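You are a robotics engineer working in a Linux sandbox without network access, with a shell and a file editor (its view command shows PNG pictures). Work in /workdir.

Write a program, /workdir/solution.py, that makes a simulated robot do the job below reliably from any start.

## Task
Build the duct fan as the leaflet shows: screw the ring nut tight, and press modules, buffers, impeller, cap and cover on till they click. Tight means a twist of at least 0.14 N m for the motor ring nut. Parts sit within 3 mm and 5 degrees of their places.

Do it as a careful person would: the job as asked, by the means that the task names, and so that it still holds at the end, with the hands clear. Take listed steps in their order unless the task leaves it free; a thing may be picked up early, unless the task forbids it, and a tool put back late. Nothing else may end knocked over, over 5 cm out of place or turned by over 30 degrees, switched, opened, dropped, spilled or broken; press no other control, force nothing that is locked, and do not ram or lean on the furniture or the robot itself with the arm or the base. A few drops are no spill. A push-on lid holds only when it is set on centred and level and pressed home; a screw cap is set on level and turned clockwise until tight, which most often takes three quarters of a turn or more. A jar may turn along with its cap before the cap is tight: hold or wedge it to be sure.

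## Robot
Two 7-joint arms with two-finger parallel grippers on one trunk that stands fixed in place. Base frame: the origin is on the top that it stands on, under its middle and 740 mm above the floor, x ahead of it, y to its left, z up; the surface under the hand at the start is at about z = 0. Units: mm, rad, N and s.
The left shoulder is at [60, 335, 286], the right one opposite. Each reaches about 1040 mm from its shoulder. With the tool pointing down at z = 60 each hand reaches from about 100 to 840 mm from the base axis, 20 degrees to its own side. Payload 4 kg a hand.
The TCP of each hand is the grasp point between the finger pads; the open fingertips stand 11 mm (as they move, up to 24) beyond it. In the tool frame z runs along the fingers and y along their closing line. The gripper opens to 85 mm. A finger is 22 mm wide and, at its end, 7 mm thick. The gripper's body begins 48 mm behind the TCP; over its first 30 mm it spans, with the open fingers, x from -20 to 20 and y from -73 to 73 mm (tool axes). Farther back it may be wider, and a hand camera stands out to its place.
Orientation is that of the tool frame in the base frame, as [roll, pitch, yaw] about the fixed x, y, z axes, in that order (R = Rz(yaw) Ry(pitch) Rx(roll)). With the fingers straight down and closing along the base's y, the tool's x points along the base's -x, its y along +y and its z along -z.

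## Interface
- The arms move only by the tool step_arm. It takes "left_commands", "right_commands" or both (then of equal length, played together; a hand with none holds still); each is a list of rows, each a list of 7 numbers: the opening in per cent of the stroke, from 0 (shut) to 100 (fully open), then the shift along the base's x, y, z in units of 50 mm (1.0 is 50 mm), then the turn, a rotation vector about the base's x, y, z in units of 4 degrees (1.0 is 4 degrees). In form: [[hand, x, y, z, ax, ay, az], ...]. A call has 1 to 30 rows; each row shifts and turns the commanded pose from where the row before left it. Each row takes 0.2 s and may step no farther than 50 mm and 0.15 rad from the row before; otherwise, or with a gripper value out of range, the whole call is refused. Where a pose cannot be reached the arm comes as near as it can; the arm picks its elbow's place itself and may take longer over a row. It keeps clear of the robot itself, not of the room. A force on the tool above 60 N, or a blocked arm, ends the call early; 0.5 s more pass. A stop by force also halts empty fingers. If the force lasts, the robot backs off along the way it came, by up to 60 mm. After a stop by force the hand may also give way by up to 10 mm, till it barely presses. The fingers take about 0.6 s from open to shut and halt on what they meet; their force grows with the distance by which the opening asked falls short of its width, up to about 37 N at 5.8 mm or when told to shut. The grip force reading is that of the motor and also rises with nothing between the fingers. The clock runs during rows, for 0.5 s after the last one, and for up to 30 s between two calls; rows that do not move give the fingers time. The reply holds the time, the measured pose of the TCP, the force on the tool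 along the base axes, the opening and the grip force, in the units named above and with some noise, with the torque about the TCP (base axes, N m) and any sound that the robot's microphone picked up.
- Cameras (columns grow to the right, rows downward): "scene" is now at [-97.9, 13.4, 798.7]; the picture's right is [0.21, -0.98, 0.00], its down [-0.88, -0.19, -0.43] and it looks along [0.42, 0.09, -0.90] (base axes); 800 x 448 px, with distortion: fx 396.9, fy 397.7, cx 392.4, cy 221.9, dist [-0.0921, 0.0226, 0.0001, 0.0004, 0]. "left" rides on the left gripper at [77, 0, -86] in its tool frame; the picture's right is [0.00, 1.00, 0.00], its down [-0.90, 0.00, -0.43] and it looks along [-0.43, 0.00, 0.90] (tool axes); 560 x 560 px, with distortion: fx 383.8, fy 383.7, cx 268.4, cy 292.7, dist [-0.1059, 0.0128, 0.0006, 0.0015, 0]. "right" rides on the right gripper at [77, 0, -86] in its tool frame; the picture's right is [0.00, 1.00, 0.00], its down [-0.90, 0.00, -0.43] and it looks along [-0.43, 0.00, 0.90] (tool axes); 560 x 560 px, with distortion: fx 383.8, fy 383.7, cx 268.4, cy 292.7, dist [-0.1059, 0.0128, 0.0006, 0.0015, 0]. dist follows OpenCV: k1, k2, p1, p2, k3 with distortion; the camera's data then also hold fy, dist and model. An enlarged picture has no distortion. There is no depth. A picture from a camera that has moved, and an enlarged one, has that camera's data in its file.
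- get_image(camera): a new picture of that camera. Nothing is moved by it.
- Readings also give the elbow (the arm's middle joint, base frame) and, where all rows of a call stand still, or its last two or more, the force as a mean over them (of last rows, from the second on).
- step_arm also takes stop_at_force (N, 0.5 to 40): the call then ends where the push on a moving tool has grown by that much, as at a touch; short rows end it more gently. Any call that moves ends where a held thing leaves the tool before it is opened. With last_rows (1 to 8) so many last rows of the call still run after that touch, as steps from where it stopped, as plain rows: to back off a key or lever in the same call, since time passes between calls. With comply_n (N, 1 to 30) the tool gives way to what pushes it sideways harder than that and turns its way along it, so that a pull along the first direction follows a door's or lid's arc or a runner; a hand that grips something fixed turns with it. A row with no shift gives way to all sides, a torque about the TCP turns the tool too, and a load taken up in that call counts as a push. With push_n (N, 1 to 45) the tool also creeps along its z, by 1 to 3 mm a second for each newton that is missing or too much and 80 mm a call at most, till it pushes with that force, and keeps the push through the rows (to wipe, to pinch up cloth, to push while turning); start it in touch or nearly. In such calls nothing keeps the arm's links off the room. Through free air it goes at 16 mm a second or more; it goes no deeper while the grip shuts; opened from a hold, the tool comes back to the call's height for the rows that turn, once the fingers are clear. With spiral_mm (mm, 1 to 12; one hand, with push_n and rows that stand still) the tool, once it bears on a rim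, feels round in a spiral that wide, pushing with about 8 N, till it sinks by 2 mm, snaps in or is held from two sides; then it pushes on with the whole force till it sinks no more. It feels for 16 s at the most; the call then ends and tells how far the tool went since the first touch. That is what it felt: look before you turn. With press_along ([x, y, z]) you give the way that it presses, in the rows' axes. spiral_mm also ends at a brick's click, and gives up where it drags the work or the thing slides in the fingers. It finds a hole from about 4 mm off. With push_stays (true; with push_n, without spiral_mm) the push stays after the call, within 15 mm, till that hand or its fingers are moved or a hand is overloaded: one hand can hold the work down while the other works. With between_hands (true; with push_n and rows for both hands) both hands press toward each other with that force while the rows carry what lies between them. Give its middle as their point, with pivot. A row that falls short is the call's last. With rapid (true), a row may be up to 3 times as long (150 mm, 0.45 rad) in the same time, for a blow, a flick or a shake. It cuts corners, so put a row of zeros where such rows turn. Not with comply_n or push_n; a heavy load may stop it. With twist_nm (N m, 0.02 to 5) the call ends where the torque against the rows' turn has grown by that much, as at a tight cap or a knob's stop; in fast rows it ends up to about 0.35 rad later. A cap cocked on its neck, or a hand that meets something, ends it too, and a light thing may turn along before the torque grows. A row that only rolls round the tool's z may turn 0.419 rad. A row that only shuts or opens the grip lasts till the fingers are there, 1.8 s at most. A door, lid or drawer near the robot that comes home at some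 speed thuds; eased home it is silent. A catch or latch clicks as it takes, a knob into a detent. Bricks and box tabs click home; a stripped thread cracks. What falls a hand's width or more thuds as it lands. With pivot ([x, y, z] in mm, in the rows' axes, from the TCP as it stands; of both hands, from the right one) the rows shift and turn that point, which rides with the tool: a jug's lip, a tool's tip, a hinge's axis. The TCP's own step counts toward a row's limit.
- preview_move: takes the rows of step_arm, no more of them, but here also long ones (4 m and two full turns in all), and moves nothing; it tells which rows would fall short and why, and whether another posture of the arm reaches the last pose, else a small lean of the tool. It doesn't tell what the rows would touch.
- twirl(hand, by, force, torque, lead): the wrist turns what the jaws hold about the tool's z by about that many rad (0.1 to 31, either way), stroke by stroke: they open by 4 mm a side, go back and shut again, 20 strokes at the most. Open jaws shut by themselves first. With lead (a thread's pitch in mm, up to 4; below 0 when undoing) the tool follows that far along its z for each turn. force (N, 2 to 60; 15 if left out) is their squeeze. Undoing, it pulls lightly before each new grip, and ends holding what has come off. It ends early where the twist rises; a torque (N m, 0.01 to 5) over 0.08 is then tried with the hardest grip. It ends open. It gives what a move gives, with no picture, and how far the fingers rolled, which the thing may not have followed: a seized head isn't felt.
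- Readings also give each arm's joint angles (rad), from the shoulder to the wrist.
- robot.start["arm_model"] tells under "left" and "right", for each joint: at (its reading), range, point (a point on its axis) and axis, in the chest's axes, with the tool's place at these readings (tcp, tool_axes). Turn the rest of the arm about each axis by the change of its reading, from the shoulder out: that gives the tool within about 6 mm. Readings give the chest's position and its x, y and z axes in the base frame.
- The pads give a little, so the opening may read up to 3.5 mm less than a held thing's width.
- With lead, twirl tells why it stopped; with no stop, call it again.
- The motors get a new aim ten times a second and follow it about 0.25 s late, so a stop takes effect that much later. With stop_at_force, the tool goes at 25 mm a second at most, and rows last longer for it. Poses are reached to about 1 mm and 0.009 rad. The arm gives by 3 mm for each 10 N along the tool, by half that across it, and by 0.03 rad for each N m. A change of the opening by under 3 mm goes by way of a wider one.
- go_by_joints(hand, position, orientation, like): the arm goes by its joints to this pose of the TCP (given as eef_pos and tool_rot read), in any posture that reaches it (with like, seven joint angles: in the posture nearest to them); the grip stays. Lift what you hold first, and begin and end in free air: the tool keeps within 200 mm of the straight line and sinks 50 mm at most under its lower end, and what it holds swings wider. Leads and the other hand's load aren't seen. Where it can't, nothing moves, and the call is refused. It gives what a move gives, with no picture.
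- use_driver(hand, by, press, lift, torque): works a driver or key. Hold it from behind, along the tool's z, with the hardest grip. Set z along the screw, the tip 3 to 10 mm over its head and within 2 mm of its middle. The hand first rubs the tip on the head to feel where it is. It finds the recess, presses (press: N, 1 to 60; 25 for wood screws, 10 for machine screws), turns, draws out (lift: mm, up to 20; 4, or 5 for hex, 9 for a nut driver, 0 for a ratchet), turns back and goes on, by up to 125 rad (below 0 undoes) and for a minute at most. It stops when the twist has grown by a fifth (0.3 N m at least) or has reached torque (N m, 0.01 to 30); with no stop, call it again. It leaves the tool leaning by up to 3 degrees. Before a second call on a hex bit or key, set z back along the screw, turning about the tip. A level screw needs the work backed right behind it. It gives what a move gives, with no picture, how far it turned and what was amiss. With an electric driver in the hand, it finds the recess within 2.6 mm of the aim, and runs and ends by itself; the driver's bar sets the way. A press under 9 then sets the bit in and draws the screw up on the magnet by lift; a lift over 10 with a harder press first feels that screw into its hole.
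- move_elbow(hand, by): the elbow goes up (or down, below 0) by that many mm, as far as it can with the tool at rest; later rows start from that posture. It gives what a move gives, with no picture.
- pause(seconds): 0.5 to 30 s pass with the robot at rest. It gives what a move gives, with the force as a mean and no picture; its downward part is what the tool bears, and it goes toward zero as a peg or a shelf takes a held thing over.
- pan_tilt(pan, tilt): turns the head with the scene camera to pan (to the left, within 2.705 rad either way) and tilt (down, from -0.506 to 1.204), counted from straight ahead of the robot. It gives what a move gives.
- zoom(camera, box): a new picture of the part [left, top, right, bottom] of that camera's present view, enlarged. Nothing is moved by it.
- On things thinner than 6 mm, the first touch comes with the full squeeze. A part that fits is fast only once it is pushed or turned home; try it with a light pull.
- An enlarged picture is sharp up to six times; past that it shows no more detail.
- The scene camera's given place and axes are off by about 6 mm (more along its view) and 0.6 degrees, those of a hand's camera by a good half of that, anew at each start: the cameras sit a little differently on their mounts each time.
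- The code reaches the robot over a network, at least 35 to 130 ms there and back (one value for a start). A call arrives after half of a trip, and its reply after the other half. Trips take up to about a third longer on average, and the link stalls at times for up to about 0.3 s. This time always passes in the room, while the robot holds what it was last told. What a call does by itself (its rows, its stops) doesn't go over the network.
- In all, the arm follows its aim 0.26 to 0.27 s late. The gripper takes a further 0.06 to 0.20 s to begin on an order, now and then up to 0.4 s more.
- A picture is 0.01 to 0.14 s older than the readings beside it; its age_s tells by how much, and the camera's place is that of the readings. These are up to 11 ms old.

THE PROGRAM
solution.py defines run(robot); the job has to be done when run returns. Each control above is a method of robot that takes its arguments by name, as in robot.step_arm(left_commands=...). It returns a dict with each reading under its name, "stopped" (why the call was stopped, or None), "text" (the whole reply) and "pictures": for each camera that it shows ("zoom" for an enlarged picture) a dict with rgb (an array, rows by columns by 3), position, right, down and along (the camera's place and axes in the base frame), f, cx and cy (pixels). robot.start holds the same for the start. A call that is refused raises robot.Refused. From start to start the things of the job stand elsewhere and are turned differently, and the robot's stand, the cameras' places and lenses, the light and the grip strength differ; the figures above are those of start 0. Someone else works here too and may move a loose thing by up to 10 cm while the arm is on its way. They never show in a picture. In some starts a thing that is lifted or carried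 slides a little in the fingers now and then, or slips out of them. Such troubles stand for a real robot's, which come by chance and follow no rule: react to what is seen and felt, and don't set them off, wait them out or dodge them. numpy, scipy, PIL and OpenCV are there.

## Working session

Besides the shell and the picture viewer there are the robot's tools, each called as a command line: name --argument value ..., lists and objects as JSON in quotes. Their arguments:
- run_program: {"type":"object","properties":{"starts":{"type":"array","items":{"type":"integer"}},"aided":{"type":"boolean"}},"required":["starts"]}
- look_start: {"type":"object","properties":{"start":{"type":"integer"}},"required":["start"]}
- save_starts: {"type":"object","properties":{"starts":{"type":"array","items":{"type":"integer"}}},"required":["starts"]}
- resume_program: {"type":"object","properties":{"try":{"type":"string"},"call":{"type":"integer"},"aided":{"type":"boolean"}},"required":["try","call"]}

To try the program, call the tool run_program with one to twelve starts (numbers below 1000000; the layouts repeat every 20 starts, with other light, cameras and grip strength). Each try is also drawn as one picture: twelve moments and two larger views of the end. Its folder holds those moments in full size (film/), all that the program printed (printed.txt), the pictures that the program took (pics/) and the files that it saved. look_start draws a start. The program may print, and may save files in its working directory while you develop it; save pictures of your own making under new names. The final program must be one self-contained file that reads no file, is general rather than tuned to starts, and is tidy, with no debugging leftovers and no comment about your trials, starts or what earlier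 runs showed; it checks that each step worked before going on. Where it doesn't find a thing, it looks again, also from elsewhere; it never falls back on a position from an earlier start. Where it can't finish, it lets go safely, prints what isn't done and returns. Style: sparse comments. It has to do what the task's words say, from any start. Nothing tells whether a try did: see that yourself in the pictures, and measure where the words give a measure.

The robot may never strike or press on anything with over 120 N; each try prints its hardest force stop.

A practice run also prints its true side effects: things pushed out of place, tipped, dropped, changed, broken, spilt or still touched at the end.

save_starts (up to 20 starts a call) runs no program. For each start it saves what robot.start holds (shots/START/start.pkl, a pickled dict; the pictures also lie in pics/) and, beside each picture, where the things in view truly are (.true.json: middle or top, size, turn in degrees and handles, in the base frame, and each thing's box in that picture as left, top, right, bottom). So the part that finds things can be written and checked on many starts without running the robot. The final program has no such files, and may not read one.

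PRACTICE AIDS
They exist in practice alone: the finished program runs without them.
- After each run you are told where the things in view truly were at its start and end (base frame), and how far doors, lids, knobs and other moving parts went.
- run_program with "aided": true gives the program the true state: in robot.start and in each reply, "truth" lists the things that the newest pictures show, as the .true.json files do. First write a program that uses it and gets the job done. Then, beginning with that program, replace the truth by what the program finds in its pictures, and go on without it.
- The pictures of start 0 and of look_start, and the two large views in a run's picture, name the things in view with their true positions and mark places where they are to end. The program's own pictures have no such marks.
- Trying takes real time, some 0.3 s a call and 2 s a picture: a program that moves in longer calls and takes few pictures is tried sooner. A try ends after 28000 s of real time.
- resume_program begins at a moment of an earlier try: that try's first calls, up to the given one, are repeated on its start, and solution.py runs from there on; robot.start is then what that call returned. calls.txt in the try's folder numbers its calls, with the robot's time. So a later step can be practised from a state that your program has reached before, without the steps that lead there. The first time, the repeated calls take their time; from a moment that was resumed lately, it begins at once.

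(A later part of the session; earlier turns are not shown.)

```bash
cd /workdir; cat src/c_vision.py
```

```text
# ---------------------------------------------------------------- pictures

def camera_pose(picture):
    return from_axes(picture['position'], [picture[axis] for axis in ('right', 'down', 'along')])


def ball(centre, radius):
    return centre + radius * np.vstack([outline(1.0, 8)[0], Z * 0.7, -Z * 0.7])


def sample(image, pixels):
    return cv2.remap(image, pixels.astype(np.float32), None, cv2.INTER_LINEAR, borderMode=cv2.BORDER_REPLICATE)


@lru_cache(16)
def blurred(view, sigma):
    return cv2.GaussianBlur(view.log, (0, 0), sigma)


class View:
    """A picture without distortion. The things in `screens` may hide what is looked at."""

    def __init__(self, rgb, pose, f, centre):
        self.rgb, self.pose, self.f, self.centre = rgb, pose, f, np.array(centre, float)
        self.log = np.log(rgb.astype(np.float32) + 14)
        self.screens = []

    def smooth(self, sigma):
        return blurred(self, 1.25 ** round(np.log(sigma) / np.log(1.25)))

    @property
    def eye(self):
        return place(self.pose)

    def project(self, points):
        seen = (points - self.eye) @ self.pose[:3, :3]
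        return self.centre + self.f * seen[..., :2] / seen[..., 2:]

    def ray(self, pixels):
        flat = (pixels - self.centre) / self.f
        return unit(flat @ self.pose[:3, :2].T + self.pose[:3, 2])

    def at_height(self, pixels, z):
        ray = self.ray(pixels)
        return self.eye + ray * ((z - self.eye[2]) / ray[..., 2])[..., None]

    def scale(self, point):
        """Pixels per mm at a point."""
        return self.f / dot(point - self.eye, self.pose[:3, 2])

    def holds(self, pixels):
        return ((pixels > 3) & (pixels < np.array(self.rgb.shape[1::-1]) - 4)).all(-1)

    def behind(self, things, points):
        """Which of the points are seen within the outline of one of the things."""
        mask = np.zeros(self.rgb.shape[:2], np.uint8)
        for shape, pose in things:
            for solid in shape.solids:
                corners = carry(pose, solid.corners())
                if self.scale(corners).min() > 0:
                    hull = cv2.convexHull(self.project(corners).clip(-9999, 9999).astype(np.int32))
                    cv2.fillConvexPoly(mask, hull, 1)
        return sample(cv2.dilate(mask, np.ones((7, 7))), self.project(points)) > 0

    def edges(self, shape, poses):
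        """For each pose: edge points, their pixels, the normals there, the darker side, and what is in sight."""
        points, tangents, darker, shown = shape.edges(carry(inv(poses), self.eye[None])[:, 0])
        pixels = self.project(carry(poses, points))
        normals = unit(self.project(carry(poses, points + 0.1 * tangents)) - pixels)[..., ::-1] * [1, -1]
        polarity = np.sign(dot(self.project(carry(poses, points + 0.1 * darker)) - pixels, normals))
        return points, pixels, normals, polarity, shown & (self.scale(carry(poses, points)) > 0)

    def match(self, shape, poses, reach, grain=None):
        """How well the edges of each pose show in the picture when shifted by up to `reach` mm.

        Gives the scores by shift, and the shifts in pixels.
        """
        grain = grain or shape.radius / 22
        pitch = max(1.0, grain * self.scale(carry(poses[0], shape.middle)[0]))
        _, pixels, normals, polarity, shown = self.edges(shape, poses)
        shown &= self.holds(pixels)
        pixels = pixels.clip(0, self.rgb.shape[1::-1])
        span = int(np.ceil(reach * self.scale(carry(poses[0], shape.middle)[0]) / pitch))
        low = pixels.min((0, 1)) - (span + 2) * pitch
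        cells = np.round((pixels - low) / pitch).astype(int)
        grid = low + pitch * np.stack(np.meshgrid(*map(np.arange, cells.max((0, 1)) + span + 3)), -1)
        image = sample(self.smooth(max(0.6, 0.55 * pitch)), grid)
        down, right = np.gradient(image, axis=(0, 1))
        responses = np.empty((12, 3, *grid.shape[:2]), np.float32)
        for trio, a in zip(responses, np.arange(12) * np.pi / 12):
            across, along = right * np.cos(a) + down * np.sin(a), down * np.cos(a) - right * np.sin(a)
            strength = np.maximum(length(across) - 1.5 * length(along), 0) * self.holds(grid)
            strength = (0.5 * strength / (strength + 0.04) + 0.6 * strength / (strength + 0.25)).astype(np.float32)
            slope = across.sum(2)
            trio[:] = [cv2.GaussianBlur(strength * wanted, (0, 0), 0.8) for wanted in (1, slope < 0, slope > 0)]
        windows = np.lib.stride_tricks.sliding_window_view(responses, (2 * span + 1,) * 2, axis=(2, 3))
        turn = np.round(np.arctan2(normals[..., 1], normals[..., 0]) * 12 / np.pi).astype(int) % 24
        sides = (polarity * np.where(turn < 12, 1, -1)).astype(int)
        scores = [(windows[t[s] % 12, side[s], c[s, 1] - span, c[s, 0] - span].sum(0) - 0.1 * s.sum()) / len(s)
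                  for t, side, c, s in zip(turn, sides, cells, shown)]
        shifts = np.stack(np.meshgrid(*[np.arange(-span, span + 1) * pitch] * 2), -1)
        return np.reshape(scores, (len(poses), -1)), shifts.reshape(-1, 2)

    def nearest_edges(self, pixels, normals, polarity, reach, sigma):
        """How far along each normal the picture has an edge, and how clear it is."""
        t = np.arange(-int(2 * reach / sigma) - 3, int(2 * reach / sigma) + 4) * sigma / 2
        lines = pixels[:, None] + t[:, None] * normals[:, None]
        aside = normals[:, None, ::-1] * [1, -1] * 2 * sigma
        profile = sum(sample(self.smooth(sigma), lines + k * aside) for k in (-1, 0, 1)) / 3
        slope, t = profile[:, 4:] - profile[:, :-4], t[2:-2]
        strength = length(slope) * (polarity[:, None] * slope.sum(2) <= 0)
        before, middle, after = strength[:, :-2], strength[:, 1:-1], strength[:, 2:]
        peaks = middle * ((middle >= before) & (middle > after))
        best = np.arange(len(pixels)), np.argmax(peaks / (peaks + 0.25) * np.exp(-(t[1:-1] / reach) ** 2), axis=1)
        vertex = (before - after)[best] / (2 * (before - 2 * middle + after)[best] - 1e-9)
        return t[1:-1][best[1]] + np.clip(vertex, -1, 1) * sigma / 2, peaks[best] ** 2 / (peaks[best] ** 2 + 0.07 ** 2)


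@dataclass
class Fit:
    pose: np.ndarray
    support: float
    evidence: float


FREE = np.array([20, 20, 20, 0.5, 0.5, 0.5])
UPRIGHT = np.array([20, 20, 20, 0.002, 0.002, 0.5])
LEVEL = np.array([5, 5, 5, 0.01, 0.01, 0.01])


def fit(shape, pose, views, reaches, slack=FREE, axes=np.eye(4)):
    """Moves the pose until the shape's edges lie on those in the views, sought within each reach in turn.

    `slack` is how far the pose is expected to shift and turn, along and about the given axes.
    Several views may each be off by a little.
    """
    stiffness = np.r_[slack, np.full(2 * len(views), 0.25 if len(views) > 1 else 0.001)] ** -2.0
    moved = np.zeros(len(stiffness))
    free = [None] * len(views)
    for turn, reach in enumerate(reaches):
        middle = carry(pose, shape.middle)[0]
        normal_matrix, pull, agreement = np.diag(stiffness), -moved * stiffness, []
        for index, view in enumerate(views):
            points, pixels, normals, polarity, shown = (a[0] for a in view.edges(shape, pose[None]))
            points = carry(pose, points)
            if turn in (0, len(reaches) // 2):
                free[index] = ~hidden(view.screens, points, view.eye)
            use = shown & free[index] & view.holds(pixels)
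            if use.sum() < 8:
                continue
            points, pixels, normals, scale = points[use], pixels[use], normals[use], view.scale(middle)
            own = slice(6 + 2 * index, 8 + 2 * index)
            sigma = max(0.8, 0.12 * scale, reach * scale / 10)
            offset, clear = view.nearest_edges(pixels + moved[own] * scale, normals, polarity[use],
                                               max(2.0, reach * scale), sigma)
            weight = clear / (1 + (offset / max(0.8, 0.45 * reach * scale)) ** 2) ** 2
            shifts = np.stack([dot(view.project(points + 0.01 * a) - pixels, normals) for a in np.eye(3)], -1)
            shifts /= 0.01 * scale
            rates = np.zeros((len(points), len(moved)))
            rates[:, :6] = np.c_[shifts @ axes[:3, :3], np.cross(points - middle, shifts) @ axes[:3, :3]]
            rates[:, own] = normals
            trust = weight / (0.5 + 0.5 * reach) ** 2
            normal_matrix += rates.T @ (rates * trust[:, None])
            pull += rates.T @ (trust * offset / scale)
            agreement.append(weight)
            view.dbg = pixels + moved[own] * scale, weight, moved[own] * scale  # DEV
        step = np.linalg.solve(normal_matrix, pull)
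        moved += step
        pose = frame(middle + axes[:3, :3] @ step[:3], axes[:3, :3] @ step[3:6]) @ frame(-middle) @ pose
    agreement = np.concatenate([np.zeros(4), *agreement])
    return Fit(pose, agreement.mean(), (agreement - 0.3).sum())


def crossing(views, pixels, guess):
    """The point nearest to the rays through one pixel of each view; the guess gives what they leave open."""
    across = [np.eye(3) - np.outer(ray, ray) for ray in map(View.ray, views, pixels)]
    pull = sum(a @ (view.eye - guess) for a, view in zip(across, views))
    return guess + np.linalg.solve(sum(across) + 1e-3 * np.eye(3), pull)


def search(shape, poses, views, reach, tries, slack=FREE, grain=None, axes=np.eye(4)):
    """Fits the shape from the most promising of the poses, each sought within `reach` mm; best fit first."""
    middles = carry(poses, shape.middle)[:, 0]
    scores, seen = 0, []
    for view in views:
        by_shift, shifts = view.match(shape, poses, reach, grain)
        scores = scores + by_shift.max(1)
        seen.append(view.project(middles) + shifts[by_shift.argmax(1)])
    size = grain or shape.radius / 22
    fits = []
    for index in np.argsort(-scores)[:tries]:
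        pixels = [pixel[index] for pixel in seen]
        found = crossing(views, pixels, middles[index])
        reaches = np.geomspace(3.5 * size, 0.8, 9)
        fits.append(fit(shape, frame(found - middles[index]) @ poses[index], views, reaches, slack, axes))
    return sorted(fits, key=lambda f: -f.evidence)


def sight_housing(view, housing):
    """The housing as it appears in one view, sought widely."""
    nearer = frame(np.outer(np.arange(-21, 22, 3.5), unit(view.eye - carry(housing, HOUSING.middle)[0])))
    starts = products(nearer, housing, about(Z, np.array([-0.8, 0, 0.8]) * DEG))
    found = search(HOUSING, starts, [view], 26, 3, LEVEL * 2, 0.7)[0]
    return fit(HOUSING, found.pose, [view], [1.2, 1, 0.8, 0.6, 0.6], LEVEL)


def calibrate(sightings, housing):
    """From (view, apparent pose) pairs of the housing: the correction to the camera's mount, and the true pose."""
    marks = np.vstack([outline(80.0, 8)[0], 0 * Z]) + 72 * Z

    def unknowns(x):
        return frame(x[:3], x[3:6] / 1000), housing @ frame(x[6:9], Z * x[9] / 1000)

    def misfit(x):
        correction, pose = unknowns(x)
        errors = [view.project(carry(view.pose @ inv(view.pose @ correction) @ pose, marks))
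                  - view.project(carry(apparent, marks)) for view, apparent in sightings]
        return np.r_[np.ravel(errors), x[:6] / 15, x[8] / 1.5]

    return unknowns(least_squares(misfit, np.zeros(10), loss='soft_l1').x)


def postures(kind):
    """The ways a part may lie, in groups: upright, propped up, on a side, upside down."""
    yaws = spins(round(36 / kind.folds), 2 * np.pi / kind.folds) if kind.folds else np.eye(4)[None]
    if kind is COVER:
        return [yaws, products(yaws, about(X, np.pi))]
    groups = [yaws, products(frame(turn=outline(15 * DEG, 8)[0]), yaws)]
    if kind.keyed:
        groups += [products(yaws, about(axis, np.pi / 2)) for axis in (X, -X, Y, -Y)]
    elif kind.may_lie:
        groups += [products(spins(12, np.pi), about(axis, np.array([72, 90, 108]) * DEG))
                   for axis in ([Y] if kind.reversible else [Y, -Y])]
    return groups if kind.reversible else groups + [products(yaws, about(X, np.pi))]


def resting(shape, poses, spot):
    """The poses, moved so that the shape's middle is over the spot and its lowest point level with it."""
    middles = carry(poses, shape.middle)[..., 0, :]
    return raised(frame(spot - middles * [1, 1, 0]) @ poses, -lowest(poses, shape.corners))


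def recognise(kind, spot, views, reach, convincing):
    """The best fit of a part that lies near the spot, for each group of postures; the likeliest first."""
    upright, *others = (resting(kind.shape, group, spot) for group in postures(kind))
    fits = search(kind.shape, upright, views, reach, 3, UPRIGHT)[:1]
    if fits[0].support < convincing:
        fits += [search(kind.shape, group, views, reach, 3)[0] for group in others]
    recognise.dbg = list(fits)  # DEV
    return sorted(fits, key=lambda f: -f.evidence - (10 + 0.1 * abs(f.evidence)) * (f is fits[0]))


def floor_at(bench, points):
    """The height of the board or the table under the points."""
    return BOARD_TOP * (BOARD.distance(carry(inv(bench), points) * [1, 1, 0]) < 0)


def level_with(view, housing):
    """The housing's pose, moved along the line of sight to its proper height."""
    plate = view.at_height(view.project(carry(housing, Z * PLATE_TOP)[0]), PLATE_TOP)
    return frame(plate * [1, 1, 0], rotation_of(housing) * Z)


def find_housing(view):
    """Looks for the housing all over a picture of the table."""
    yaws = about(Z, np.array([-3, 0, 3]) * DEG)
    fits = [search(HOUSING, frame((x, y, 0)) @ yaws, [view], 60, 1, LEVEL, 2)[0]
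            for x in (220, 320, 420) for y in range(-300, 301, 100)]
    return level_with(view, max(fits, key=lambda f: f.evidence).pose)


class Survey:
    """The table or the housing's top, pieced together from views in which the `screens` are left out."""
    PITCH = 2.0

    def __init__(self, views, bench, on_housing=False):
        self.views, self.bench, self.lift = views, bench, (PLATE_TOP - BOARD_TOP) * on_housing
        spans = ((-86, 86),) * 2 if on_housing else ((-60 - place(bench)[0], 440), (-634, 634))
        x, y = (centre + np.arange(*span, self.PITCH) for centre, span in zip(place(bench), spans))
        self.grid = np.stack(np.meshgrid(x, y, [12.0 + self.lift]), -1)[:, :, 0]
        on_board = floor_at(bench, self.grid)[..., None] > 0
        board = (0, 0, 0.47) if on_housing else (*COLOURS['board'][:2], 0)
        plain = np.where(on_board, board, [*COLOURS['wood'][:2], 0.16])
        self.colour, self.source = plain.copy(), np.full(plain.shape[:2], -1)
        margin = np.zeros(plain.shape[:2])
        for index, view in enumerate(views):
            pixels = view.project(self.grid)
            inside = np.minimum(pixels, view.rgb.shape[1::-1] - pixels).min(-1) - 3
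            inside *= (view.scale(self.grid) > 0) & ~view.behind(view.screens, self.grid)
            if (inside > 0).any():
                colour = sample(view.smooth(1.0), pixels) @ np.array([(1, -1, 0), (0, -1, 1), (1 / 3,) * 3]).T
                colour -= np.median((colour - plain)[inside > 0], axis=0)
                better = inside > margin
                self.colour[better], self.source[better], margin[better] = colour[better], index, inside[better]
        shaded = self.colour[..., 2] < -0.3
        off_board = BOARD.distance(carry(inv(bench), self.grid)) > 4
        misfits = {name: length(self.colour[..., :2] - tint[:2]) for name, tint in COLOURS.items()}
        misfits['board'] += 0.2 * shaded + off_board
        self.nearest = np.min(list(misfits.values()), axis=0)

    def strike_out(self, shape, pose):
        for index, view in enumerate(self.views):
            covered = cv2.dilate(view.behind([(shape, pose)], self.grid).astype(np.uint8), np.ones((5, 5)))
            self.source[(covered > 0) & (self.source == index)] = -1

    def patches(self, kind):
        """Yields where the part's colour is densest: the density, the spot on the floor, and the view."""
        *tint, darkest, brightest = COLOURS[kind.colour]
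        shade = self.colour[..., 2]
        mask = (length(self.colour[..., :2] - tint) <= self.nearest) & (darkest < shade) & (shade < brightest)
        mask = cv2.morphologyEx((mask & (self.source >= 0)).astype(np.float32), cv2.MORPH_OPEN, np.ones((2, 2)))
        size = kind.shape.radius / self.PITCH
        disc = cv2.getStructuringElement(cv2.MORPH_ELLIPSE, (2 * round(0.9 * size) + 1,) * 2)
        density = cv2.GaussianBlur(cv2.filter2D(mask, -1, disc / disc.sum()), (0, 0), size / 4)
        while density.max() > 0.07:
            cell = np.unravel_index(density.argmax(), density.shape)
            distance = length(self.grid - self.grid[cell])
            view = self.views[self.source.flat[np.argmin(np.where(self.source >= 0, distance, np.inf))]]
            spot = view.at_height(view.project(self.grid[cell]), self.lift + 5 + kind.shape.middle[2])
            yield density[cell], np.r_[spot[:2], self.lift + floor_at(self.bench, spot[None])], view
            density[distance < 1.3 * kind.shape.radius] = 0

    def find(self, kind, doubted, lenient):
        """The pose of the likeliest part of this kind, if any, other than the doubted ones."""
        plain = 0.78 if kind is BUFFER else 0.65 if self.lift else 0.57
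        best, best_score = None, plain - 0.18 * lenient
        for density, spot, view in islice(self.patches(kind), 9 + len(doubted)):
            found = recognise(kind, spot, [view], 4 + 0.45 * kind.shape.radius, 0.45)[0]
            middle = carry(found.pose, kind.shape.middle)[0]
            height = middle[2] - lowest(found.pose, kind.shape.corners)
            under = view.at_height(view.project(middle), spot[2] + height) - height * Z
            on_its_rim = kind in (NUT, RING) and abs(found.pose[2, 2]) < 0.5
            score = found.support + 0.4 * min(density, 0.5) - 0.25 * on_its_rim
            new = all(length((under - part.middle)[:2]) > 12 for part in doubted if part.kind is kind)
            if new and score > best_score:
                best, best_score = resting(kind.shape, found.pose, under), score
            if best_score > max(plain, 0.68):
                break
        self.dbg = best_score  # DEV
        return best
```

```bash
cd /workdir; cat src/d_arm.py
```

```text
# ---------------------------------------------------------------- the robot

class Chain:
    """Kinematics of an arm with its elbow up."""

    def __init__(self, model, chest):
        self.zero, self.limits = np.array(model['at']), np.array(model['range'])
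        self.points, self.axes = np.array(model['point']) + chest, unit(np.array(model['axis'], float))
        self.tool = from_axes(np.add(model['tcp'], chest), model['tool_axes'])
        self.shoulder = self.points[1]
        self.upper, self.fore, self.hand = length(np.diff([*self.points[1::2], place(self.tool)], axis=0))

    def forward(self, angles):
        """The tool poses, and the points and axes of the joints."""
        pose, points, axes = np.tile(np.eye(4), (len(angles), 1, 1)), [], []
        for point, axis, angle in zip(self.points, self.axes, (angles - self.zero).T):
            points.append(carry(pose, point[None])[:, 0])
            axes.append(pose[:, :3, :3] @ axis)
            pose = pose @ frame(point, np.outer(angle, axis)) @ frame(-point)
        return pose @ self.tool, np.stack(points, 1), np.stack(axes, 1)

    def inverse(self, poses):
        """The joint angles, and how far they stay from their limits (below 0 when out of reach)."""
        wrist = place(poses) - self.hand * poses[:, :3, 2]
        span = wrist - self.shoulder
        far = length(span)
        q = np.zeros((len(poses), 7))
        q[:, 0] = np.arctan2(span[:, 1], span[:, 0]) * self.axes[0, 2]
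        q[:, 3] = np.arccos(np.clip((far ** 2 - self.upper ** 2 - self.fore ** 2) / (2 * self.upper * self.fore),
                                    -0.95, 0.98))
        q[:, 1] = np.arccos(span[:, 2] / far) - np.arcsin(np.clip(self.fore * np.sin(q[:, 3]) / far, -1, 1))
        q[:, 5] = 1
        used = [0, 1, 3]
        for _ in range(4):
            _, points, axes = self.forward(q)
            rates = np.cross(axes[:, used], points[:, 5:6] - points[:, used])
            step = np.linalg.solve(rates @ rates.transpose(0, 2, 1) + 100 * np.eye(3),
                                   rates @ (wrist - points[:, 5])[..., None])
            q[:, used] += np.clip(step[..., 0], -0.5, 0.5)
        for joint, column in (4, 2), (5, 2), (6, 0):
            now, points, axes = self.forward(q)
            q[:, joint] += angle_about(axes[:, joint], now[:, :3, column], poses[:, :3, column])
        return q, np.where(length(points[:, 5] - wrist) < 3, self.margin(q), -1)

    def follow(self, angles, poses, steps=6):
        """The same for going straight on to the poses, which the robot does with the least motion of its joints."""
        q = angles.copy()
        for remaining in range(steps, 0, -1):
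            now, points, axes = self.forward(q)
            rates = np.concatenate([np.cross(axes, place(now)[:, None] - points) / 300, axes], 2)
            way = np.c_[(place(poses) - place(now)) / 300, rotation_of(poses @ inv(now))] / remaining
            q += (rates @ np.linalg.solve(rates.transpose(0, 2, 1) @ rates + 1e-4 * np.eye(6), way[..., None]))[..., 0]
        return q, np.where(length(place(self.forward(q)[0]) - place(poses)) < 6, self.margin(q), -1)

    def margin(self, angles):
        return (np.minimum(angles - self.limits[:, 0], self.limits[:, 1] - angles) - [0, 0, 0, 0, 0, 0, 0.2]).min(1)


class Link:
    """The robot and its latest readings; `latched` tells whether the last latch heard took or let go."""

    def __init__(self, robot):
        self.robot, self.state, self.latched = robot, dict(robot.start), False

    def call(self, name, **arguments):
        try:
            reply = getattr(self.robot, name)(**arguments)
        except self.robot.Refused as refusal:
            raise Blocked(f'{name} was refused: {refusal}') from None
        self.state.update(reply)
        for sound in re.findall('snap|click|pop', ' '.join(re.findall('heard:.*', reply['text']))):
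            self.latched = sound != 'pop'
        return reply


class Camera:
    def __init__(self, link, name):
        self.link, self.name = link, name
        self.lens = link.state['pictures'][name]
        self.pose = camera_pose(self.lens)
        self.offset = self.correction = np.eye(4)

    def zoom(self, points):
        """An enlarged picture of the points. `pose` is where the robot says that the camera is."""
        height, width = self.lens['rgb'].shape[:2]
        seen = carry(inv(self.offset @ self.pose @ self.correction), points)
        flat = np.clip(seen[:, :2] / np.maximum(seen[:, 2:], 1), -1.3, 1.3)
        pixels = flat * (1 + self.lens['dist'][0] * dot(flat, flat))[:, None] * self.lens['f']
        pixels += self.lens['cx'], self.lens['cy']
        size = np.array([width, height])
        half = size / 2 * np.clip((np.ptp(pixels, axis=0) / size).max(), 1 / 6, 1)
        middle = np.clip((pixels.min(0) + pixels.max(0)) / 2, half, size - half)
        box = np.r_[middle - half, middle + half].round().astype(int).tolist()
        picture = self.link.call('zoom', camera=self.name, box=box)['pictures']['zoom']
        self.pose = camera_pose(picture)
        return View(picture['rgb'], self.offset @ self.pose @ self.correction, picture['f'],
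                    (picture['cx'], picture['cy']))


class Arm:
    def __init__(self, link, side, world):
        self.link, self.side, self.world = link, side, world
        self.chain = Chain(link.state['arm_model'][side], np.array(link.state['chest position']))
        self.camera = Camera(link, side)
        self.pose = self.aim = self.measured()
        self.mount = inv(self.pose) @ self.camera.pose
        self.asked = 85.0
        self.load = None
        self.housing = None

    def read(self, name):
        return np.array(self.link.state[f'{self.side}_{name}'], float)

    def measured(self):
        return frame(self.read('eef_pos'), Rotation.from_euler('xyz', self.read('tool_rot')).as_rotvec())

    def move(self, aim, name, **arguments):
        """Makes a call that should leave the commanded pose at `aim`; tells whether it ran to its end."""
        stopped = self.link.call(name, **arguments)['stopped']
        self.pose = self.measured()
        astray = length(place(self.pose) - place(aim)) > 3 or length(rotation_of(self.pose @ inv(aim))) > 0.04
        self.aim = self.pose if stopped or astray or 'push_n' in arguments else aim
        if self.load and (self.read('opening') < max(2, self.load.width - 5) or 'left the tool' in str(stopped)):
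            self.world.lose(self)
            raise Trouble('the part is not between the fingers')
        return not stopped

    @property
    def opening(self):
        return float(np.clip(self.read('opening').round(), 0, 85))

    def outline(self):
        """Points on the hand and on what it holds, in the tool frame."""
        points = [hand(self.opening).corners]
        if self.load:
            points.append(carry(self.load.pose, self.load.kind.shape.corners))
        return np.vstack(points)

    def body(self):
        """The arm as it stands now, as things."""
        joints = self.chain.forward(self.read('joint angles')[None])[1][0]
        ends = [joints[1] * [1, 1, 0], *joints[1::2], place(self.pose) - 190 * self.pose[:3, 2]]
        links = [(Shape(Solid(52, -35, length(end - start) + 35)), pointing(start, end - start))
                 for start, end in zip(ends, ends[1:])]
        return links + [(hand(self.opening), self.pose)]

    def obstacles(self, *without):
        return self.world.obstacles(self, without)

    def room_for_links(self, angles):
        points = self.chain.forward(angles)[1]
        along = np.linspace(points[:, 3], points[:, 5], 5, axis=1)
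        along = np.concatenate([along, (points[:, 1:2] + points[:, 3:4]) / 2], axis=1)
        return clearance(self.world.tall(self), along, 100.0).min(1) - 52

    def assess(self, poses, *onward):
        """Joint angles for the poses, and a cost of being there and going straight on; infinite where the arm can't."""
        states = [self.chain.inverse(poses)]
        for further in onward:
            states.append(self.chain.follow(states[-1][0], further))
        cost = 0
        for angles, margin in states:
            room = self.room_for_links(angles)
            strain = 8 * np.maximum(0.4 - margin, 0) + np.maximum(25 - room, 0) / 10
            cost += np.where((margin > 0.03) & (room > 5), strain, np.inf)
        return states[0][0], cost

    def effort(self, angles):
        return abs(angles - self.read('joint angles')).max(1)

    def commands(self, steps):
        rows = np.c_[np.full(len(steps), min(self.asked / 0.85, 100)), steps / np.repeat([50, 4 * DEG], 3)]
        return {f'{self.side}_commands': rows.tolist()}

    def can_reach(self, pose):
        """Whether the robot would go straight to the pose."""
        steps = np.tile(self.way_to(pose) / 12, (12, 1))
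        return 'fall short' not in self.link.call('preview_move', **self.commands(steps))['text']

    def play(self, steps, **options):
        """Runs rows of (shift, turn); tells whether they ran to their end."""
        for batch in np.split(np.array(steps, float), range(30, len(steps), 30)):
            way = batch.sum(0)
            aim = frame(place(self.aim) + way[:3], way[3:]) @ frame(turn=rotation_of(self.aim))
            if not self.move(aim, 'step_arm', **self.commands(batch), **options):
                return False
        return True

    def way_to(self, pose):
        return np.r_[place(pose) - place(self.aim), rotation_of(pose @ inv(self.aim))]

    def glide(self, pose):
        way = self.way_to(pose)
        t = np.linspace(0, 1, 1 + int(np.ceil(max(2, length(way[:3]) / 22, length(way[3:]) / 0.075))))
        return self.play(np.outer(np.diff(t ** 3 * (10 - 15 * t + 6 * t * t)), way))

    def feel(self, pose, force, step=4.0):
        """Moves slowly towards the pose; tells whether it got there without a touch."""
        way = self.way_to(pose)
        count = int(np.ceil(max(1, length(way[:3]) / step, length(way[3:]) / 0.04)))
        return self.play([way / count] * count, stop_at_force=force)

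    def rest(self, rows, **options):
        return self.play(np.zeros((rows, 6)), **options)

    def open(self, width):
        width = min(width, 85.0)
        if width != self.asked:
            self.asked = width
            self.rest(1)

    def twirl(self, by, **options):
        """Turns the held thing along its thread; gives how far, and whether it then resisted."""
        self.move(self.aim, 'twirl', hand=self.side, by=by, lead=1.5 * np.sign(by), **options)
        self.aim, self.asked = self.pose, self.opening if by > 0 else 0
        return abs(self.link.state['fingers rolled']), 'twist' in str(self.link.state['stopped'])

    def rise(self, height=CLUTTER + 15):
        """Goes up till the hand and its load are above a height."""
        missing = height - lowest(self.pose, self.outline())
        if missing > 3 and not self.glide(self.world.withdrawn(self.aim, missing)):
            raise Trouble('the hand was stopped on its way up')

    def travel(self, goal, least_room=2):
        """Goes through free air to the pose, rising or drawing the arm in where the direct way is blocked."""
        start, here = self.read('joint angles'), self.pose
        end = self.chain.inverse(goal[None])[0][0]
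        between = start + np.outer([0, 0.2, 0.8, 1], end - start)
        drawn_in = self.chain.forward(np.array([(q[0], 0.15, 0, 1.7, 0, np.pi - 1.85, q[6]) for q in between]))[0]
        stops = np.array([here, raised(here, 90), *drawn_in, raised(goal, 90), goal])
        angles, cost = self.assess(stops)
        angles[0] = start
        points, things = self.outline(), self.obstacles()

        @lru_cache(None)
        def room_on(first, second):
            path = np.linspace(angles[first], angles[second], 24)
            swept = carry(self.chain.forward(path)[0], points)
            room = np.minimum(clearance(things, swept).min(1), self.room_for_links(path) + 8)
            heights = swept[..., 2].min(1)
            if np.isinf(cost[second]) or heights.min() < min(CLUTTER + 10, heights[0], heights[-1]) - 12:
                return -np.inf
            return np.inf if room.min() > room[0] - 1 and room[-1] > 5 else room.min()

        routes = [[0, *by_way_of, 7] for count in range(5) for by_way_of in combinations(range(1, 7), count)]
        route = next((route for margin in (20, 10, least_room) for route in routes
                      if all(room_on(*leg) > margin for leg in zip(route, route[1:]))), None)
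        if route is None:
            raise Blocked('there is no free way')
        for stop, like in zip(stops[route][1:], angles[route][1:]):
            if not self.move(stop, 'go_by_joints', hand=self.side, position=place(stop).tolist(), like=like.tolist(),
                             orientation=Rotation.from_matrix(stop[:3, :3]).as_euler('xyz').tolist()):
                raise Trouble(f'the {self.side} arm was stopped on its way')

    def zoom(self, points):
        self.camera.pose = self.pose @ self.mount
        view = self.camera.zoom(points)
        self.pose = self.camera.pose @ inv(self.mount)
        view.screens = [(fingers(self.opening), self.pose)]
        return view

    def zoom_on(self, shape, pose, margin):
        return self.zoom(np.vstack([carry(pose, shape.corners) + shift for shift in outline(float(margin), 4)[0]]))

    def approach(self, target, radius, earlier=(), distance=205, turned=0.0, slant=(0, 35 * DEG)):
        """Aims the camera at a ball round the target, from a side that the earlier views have not shown.

        The camera is also `turned` at least that far from each of them; `slant` bounds the
        angle between its line of sight and the vertical.
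        """
        distance = max(distance, 3.3 * radius)
        aside = max(0.0, 0.5 - np.arcsin(radius / distance))
        aims = unit(np.array([(np.tan(a), -0.23, 1) for a in (-aside, 0, aside)]))
        aims = np.vstack([aims * distance * far for far in (1, 1.3, 1.7)])
        leans = frame(turn=np.array([0 * X, X, -X, Y, -Y, 1.7 * X, -1.7 * X]) * 20 * DEG)
        level = frame(target, Z * angle_about(Z, Y, self.pose[:3, 1]))
        cameras = products(level, spins(12), leans, DOWN, frame(turn=rotation_of(self.mount)), frame(-aims))
        poses, sight = cameras @ inv(self.mount), place(cameras) - target
        angles, cost = self.assess(poses)
        cost += 0.7 * self.effort(angles) + 0.8 * lean(poses @ DOWN) + 3 * (length(sight) / distance - 1)
        cost += 10 * abs(angle_between(sight, Z) - np.clip(angle_between(sight, Z), *slant))
        for view in earlier:
            cost += 12 * np.maximum(33 * DEG - angle_between(sight, view.eye - target), 0)
            cost += 3 * np.maximum(turned - length(rotation_of(inv(view.pose) @ cameras)), 0)
        best = np.argsort(cost)[:250]
        poses, sight, cost = poses[best], sight[best], cost[best]
        things, body = self.obstacles(), carry(poses, self.outline())
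        cost[(clearance(things, body).min(1) < 15) | (body[..., 2].min(1) < CLUTTER)] = np.inf
        around = target + outline(0.6 * radius, 6)[0]
        lines = around[:, None] + unit(sight)[:, None, None] * np.arange(radius, distance, 8)[:, None]
        cost += 4 * (clearance(things, lines, 2.0).min(2) < 0).mean(1)
        self.first_way(poses, cost)
        self.link.call('pause', seconds=0.5)
        return self

    def first_way(self, poses, cost):
        """Travels to the cheapest of the poses that it can get to, and gives its index."""
        best = [index for index in np.argsort(cost)[:12] if np.isfinite(cost[index])]
        for least_room, index in product((2, -4, -10), best):
            try:
                self.travel(poses[index], least_room)
                return index
            except Blocked:
                continue
        raise Blocked(f'the {self.side} arm cannot get there')

    def park(self):
        if length(place(self.pose) - place(self.world.home(self))) > 30:
            self.rise()
            poses = self.world.home(self) @ spins(12)
            angles, cost = self.assess(poses)
            self.first_way(poses, cost + abs(angles[:, 6]) / 2 + self.effort(angles))
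```

```bash
cd /workdir; cat src/e_world.py
```

```text
# ---------------------------------------------------------------- the workplace

@dataclass(eq=False)
class Part:
    """Its pose is in the base frame while it lies loose, the tool's while it is held, the housing's once fitted."""
    kind: Kind
    pose: np.ndarray
    width: float = 0

    @property
    def middle(self):
        return carry(self.pose, self.kind.shape.middle)[0]


class World:
    """What is known of where things are, and the ways of finding out."""

    def __init__(self, link):
        self.link = link
        self.bench = self.housing = None
        self.loose, self.fitted = [], []
        self.last_seen = None
        self.head = Camera(link, 'scene')
        self.arms = [Arm(link, side, self) for side in ('left', 'right')]

    def other(self, arm):
        return self.arms[arm is self.arms[0]]

    def home(self, arm):
        """A resting pose out of the cameras' and the other arm's way, with the upper arm upright."""
        shoulder = arm.chain.shoulder * [1, 1, 0]
        aside = np.sign(shoulder[1]) * 420 + place(self.bench)[1]
        way = unit(np.array([330, aside, 0]) - shoulder)
        return frame(shoulder + 320 * way + 390 * Z, Z * (np.arctan2(way[1], way[0]) + np.pi)) @ DOWN

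    @property
    def pan(self):
        return about(Z, self.link.state['head pan, tilt'][0])

    @property
    def leaflet(self):
        return LEAFLET, self.bench @ LEAFLET_STAND

    def tall(self, arm):
        """What the links of the arm could meet, with the other arm parked."""
        other = self.other(arm)
        tool = place(self.home(other))
        columns = Shape(Solid(50, 0, 760, at=other.chain.shoulder[:2]), Solid(50, 0, 340, at=arm.chain.shoulder[:2]),
                        Solid(100, tool[2] - 30, 760, at=tool[:2]))
        return [(columns, np.eye(4)), (POLE, self.pan), (WALLS, self.bench), self.leaflet]

    def withdrawn(self, poses, height):
        """The poses raised by a height: at a slant near an arm's column, which the fingers must keep clear of."""
        offsets = [(place(poses) - arm.chain.shoulder) * [1, 1, 0] for arm in self.arms]
        away = sum(unit(offset) * (length(offset) < 120)[..., None] for offset in offsets)
        return frame((Z + 0.7 * away) * np.asarray(height)[..., None]) @ poses

    def assembly(self, housing):
        return [(HOUSING, housing)] + [(part.kind.shape, housing @ part.pose) for part in self.fitted]

    def scenery(self, without=()):
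        """What stands on the table."""
        loose = [(part.kind.shape, part.pose) for part in self.loose if part not in without]
        return [(POLE_FOOT, self.pan), (CRADLE, self.bench), *self.assembly(self.housing), *loose]

    def obstacles(self, arm, without=()):
        return self.tall(arm) + [(BENCH, self.bench)] + self.scenery(without)

    def free_seats(self, kind):
        taken = [place(part.pose) for part in self.fitted if part.kind is kind]
        return [seat for seat in kind.seats if all(length(place(seat) - spot) > 5 for spot in taken)]

    def missing(self, kind):
        return len(self.free_seats(kind)) - sum(part.kind is kind for part in self.loose)

    def lose(self, arm):
        """Takes the load to have fallen straight down."""
        kind, pose = arm.load.kind, arm.pose @ arm.load.pose
        self.last_seen, arm.load = carry(pose, kind.shape.middle)[0], None
        over_housing = abs(carry(inv(self.housing), self.last_seen)[0, :2]).max() < 86
        under = np.r_[self.last_seen[:2], kind.entry if over_housing else floor_at(self.bench, self.last_seen[None])]
        self.loose.append(Part(kind, resting(kind.shape, pose, under)))

    def turn_head(self, pan):
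        self.link.call('pan_tilt', pan=pan, tilt=1.15)
        self.head.pose = camera_pose(self.link.call('get_image', camera='scene')['pictures']['scene'])

    def call_on(self, arm, spot):
        """Takes the other arm, and the head's bracket if it is near the spot, out of the way."""
        self.other(arm).park()
        bearing = np.arctan2(spot[1], spot[0])
        pan = bearing - np.sign(bearing if abs(bearing) > 0.3 else -arm.chain.shoulder[1]) * np.pi / 2
        if length(spot[:2]) < 190 and abs(pan - self.link.state['head pan, tilt'][0]) > 0.3:
            arm.park()
            self.link.call('pan_tilt', pan=pan, tilt=1.15)

    def find_housing(self):
        for pan in 0.0, 0.4, -0.4:
            self.turn_head(pan)
            rough = find_housing(self.head.zoom(ball(330 * X, 450)))
            view = self.head.zoom(ball(place(rough) + PLATE_TOP * Z, 135))
            found = search(HOUSING, rough @ about(Z, np.array([-1.5, 0, 1.5]) * DEG), [view], 12, 2, LEVEL, 1)[0]
            if found.support > 0.35:
                self.bench = self.housing = level_with(view, found.pose)
                return
        raise Trouble('the housing is not found')

    def calibrate(self, arm):
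        """Measures the hand camera's mount, and the housing as this arm has it."""
        plate = place(self.housing) + PLATE_TOP * Z
        self.call_on(arm, plate)
        views, sightings = [], []
        for distance, slant in 3 * [(420, (0, 0.3)), (210, (0, 0.6)), (330, (0.4, 0.7))]:
            arm.approach(plate, distance / 3.8, views[-4:], distance, 1.2, slant)
            views.append(arm.zoom(ball(plate, 110)))
            found = sight_housing(views[-1], self.housing)
            if found.support > 0.45:
                sightings.append((views[-1], found.pose))
            if len(sightings) == 6:
                break
        if len(sightings) < 4:
            raise Trouble('the housing is not seen clearly')
        arm.camera.correction, seen = calibrate(sightings, self.housing)
        arm.camera.offset = frame(-place(seen) * Z)
        arm.housing = arm.camera.offset @ seen

    def prepare(self):
        self.find_housing()
        for arm in self.arms:
            self.calibrate(arm)
        centre = np.mean([place(arm.housing) for arm in self.arms], axis=0)
        self.head.offset = frame(centre - place(self.bench))
        self.bench = self.housing = frame(centre, rotation_of(self.arms[0].housing @ self.arms[1].housing) / 2)
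        for survey in self.close_looks(self.overview(), ORDER, 10):
            self.collect(survey, PLAINEST_FIRST)

    def survey_table(self, views):
        for view in views:
            view.screens = self.scenery() + [self.leaflet] + self.arms[0].body() + self.arms[1].body()
        return Survey(views, self.bench)

    def survey_housing(self, kind):
        top = place(self.housing) + PLATE_TOP * Z
        view = self.with_nearer_arm(top, lambda arm: arm.approach(top, 100, slant=(0, 0.3)).zoom(ball(top, 125)))
        view.screens += [(part.kind.shape, self.housing @ part.pose) for part in self.fitted
                         if COLOURS[part.kind.colour][:2] == COLOURS[kind.colour][:2]]
        return Survey([view], self.bench, on_housing=True)

    def collect(self, survey, kinds, doubted=(), lenient=False):
        """Adds the missing parts of the kinds that the survey shows."""
        for kind in kinds:
            for _ in range(self.missing(kind)):
                pose = survey.find(kind, doubted, lenient)
                if pose is None:
                    break
                self.loose.append(Part(kind, pose))
                survey.strike_out(kind.shape, pose)

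    def overview(self, doubted=()):
        """Finds the loose parts anew from the head. Those that it does not see are taken to be where they were."""
        for arm in self.arms:
            arm.park()
        self.turn_head(0.0)
        far, aside = place(self.bench)[:2] + [450, 0]
        tiles = [np.array([(x, aside + left + y, 0) for x in span for y in (-230, 230)])
                 for span in ((-40, 310), (270, far)) for left in (-440, 0, 440)]
        earlier, self.loose = self.loose, []
        survey = self.survey_table([self.head.zoom(tile) for tile in tiles])
        self.collect(survey, PLAINEST_FIRST, doubted)
        for part in earlier:
            if self.missing(part.kind) and all(length(part.middle - other.middle) > 25 for other in self.loose):
                self.loose.insert(0, part)
        return survey

    def close_looks(self, overview, kinds, count):
        """While a part of the kinds is missing, yields the hands' surveys of the places likeliest to hide it."""
        grid = overview.grid
        likely = np.exp(-(length(grid - place(self.bench)) / 420) ** 2) * (grid[..., 0] > 20)
        if self.last_seen is not None:
            likely += 2 * np.exp(-(length((grid - self.last_seen)[..., :2]) / 150) ** 2)
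            if self.missing(kinds[0]) and length((self.last_seen - place(self.housing))[:2]) < 250:
                yield self.survey_housing(kinds[0])
        solid = [self.leaflet, *self.scenery(), self.arms[0].body()[0], self.arms[1].body()[0]]
        likely *= np.where(overview.source < 0, 1, 0.05) * (clearance(solid, grid, 5.0) > 4)
        likely *= length((grid - place(self.bench))[..., :2]) > 86
        for _ in range(count):
            if not any(map(self.missing, kinds)):
                return
            spot = grid.reshape(-1, 3)[np.argmax(cv2.GaussianBlur(likely, (0, 0), 15) * (likely > 0))]
            likely *= np.where(length(grid - spot) < 40, 0.2, 1)
            try:
                view = self.with_nearer_arm(spot, lambda arm: arm.approach(spot, 45, (), 330).zoom(ball(spot, 200)))
            except Blocked:
                continue
            survey = self.survey_table([view])
            yield survey
            likely *= np.where(survey.source < 0, 1, 0.02)

    def candidates(self, kind):
        """Yields what seems to be a loose part of the kind; the search goes on from where it was if that is not so."""
        def known():
            return [part for part in reversed(self.loose) if part.kind is kind]

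        doubted = []
        if not self.missing(kind):
            part = known()[0]
            yield part
            self.last_seen = part.middle
        for lenient, count in (False, 10), (True, 18):
            overview = self.overview(doubted)
            for survey in chain([overview], self.close_looks(overview, [kind], count)):
                for _ in range(3):
                    self.collect(survey, [kind], doubted, lenient)
                    if self.missing(kind):
                        break
                    doubted.append(known()[0])
                    yield doubted[-1]
            yield from known()

    def locate(self, kind):
        """A loose part of the kind, measured from close by."""
        for part in self.candidates(kind):
            if self.confirm(part):
                return part
        raise Missing(f'the {kind.name} is not found')

    def with_nearer_arm(self, spot, action):
        def awkwardness(arm):
            far = length((spot - arm.chain.shoulder)[:2])
            return abs(far - 380) + 3 * max(150 - far, 0)

        first, second = sorted(self.arms, key=awkwardness)
        try:
            self.call_on(first, spot)
            return action(first)
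        except Blocked:
            self.call_on(second, spot)
            return action(second)

    def confirm(self, part):
        """Tells whether a close look shows the part, and forgets it if not."""
        if self.with_nearer_arm(part.middle, lambda arm: self.inspect(part, arm)):
            return True
        self.loose.remove(part)
        return False

    def inspect(self, part, arm):
        """Measures the part's pose from close by; tells whether it is there."""
        kind, views, radius = part.kind, [], min(part.kind.shape.radius + 24, 125)
        pose, reach = part.pose, np.clip(0.9 * kind.shape.radius, 26, 40)
        for slant in (0, 0.6), (0, 0.6), (0.6, 1.0), (0.6, 1.0):
            middle = carry(pose, kind.shape.middle)[0]
            views.append(arm.approach(middle, radius, views, slant=slant).zoom(ball(middle, radius)))
            views[-1].screens += self.scenery([part])
            if len(views) % 2:
                continue
            under = np.r_[middle[:2], lowest(pose, kind.shape.corners)]
            found = recognise(kind, under, views, reach, 0.6)[0]
            if found.support < 0.48:
                found = max(found, search(kind.shape, pose[None], views, reach, 1)[0], key=lambda f: f.evidence)
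            self.dbg = found, views  # DEV
            if found.support < 0.25:
                return False
            pose = found.pose
            if found.support > 0.48 and (lean(pose) < 25 * DEG or kind.reversible):
                break
        if found.support > 0.38:
            part.pose = self.settled(kind, pose)
        return found.support > 0.38

    def settled(self, kind, pose):
        """The pose, right way up if it may be, and exactly flat and on the floor if it is nearly so."""
        shape = kind.shape
        if kind.reversible and lean(pose) > np.pi / 2:
            pose = pose @ turned_over(shape)
        if not kind.folds and lean(pose) > 3 * DEG:
            pose = pose @ about(Z, angle_about(pose[:3, 2], pose[:3, 1], np.cross(Z, pose[:3, 2])))
        faces = np.vstack([pose[:3, :3].T, -pose[:3, :3].T])
        up = faces[np.argmax(faces[:, 2])]
        middle, corners = carry(pose, shape.middle), carry(pose, shape.corners)
        foot = corners[corners[:, 2].argmin()]
        floor = floor_at(self.bench, middle if angle_between(up, Z) < 3 * DEG else foot[None])[0]
        if abs(foot[2] - floor) > 5:
            return pose
        if angle_between(up, Z) < 3 * DEG:
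            pose = inv(pointing((0, 0, 0), up)) @ pose
        return resting(shape, pose, np.r_[middle[0, :2], floor])

    def measure_housing(self, arm, screens=()):
        """Refits the housing in a picture from where the hand is; tells whether that worked."""
        view = arm.zoom_on(HOUSING, arm.housing, 3)
        view.screens += [*self.assembly(arm.housing)[1:], *screens]
        found = search(HOUSING, arm.housing[None], [view], 3, 1, np.array([2, 2, 0.3, 0.001, 0.001, 0.01]), 0.4)[0]
        self.dbg = found, [view]  # DEV
        if found.support > 0.36 and found.evidence > 10:
            arm.housing = found.pose
            self.housing = frame(place(found.pose) * [1, 1, 0], rotation_of(found.pose) * Z)
            return True
        return False

    def remeasure(self, arm):
        self.call_on(arm, place(self.housing))
        arm.approach(place(self.housing) + PLATE_TOP * Z, 50, (), 190, slant=(0.2, 0.4))
        self.measure_housing(arm)
```

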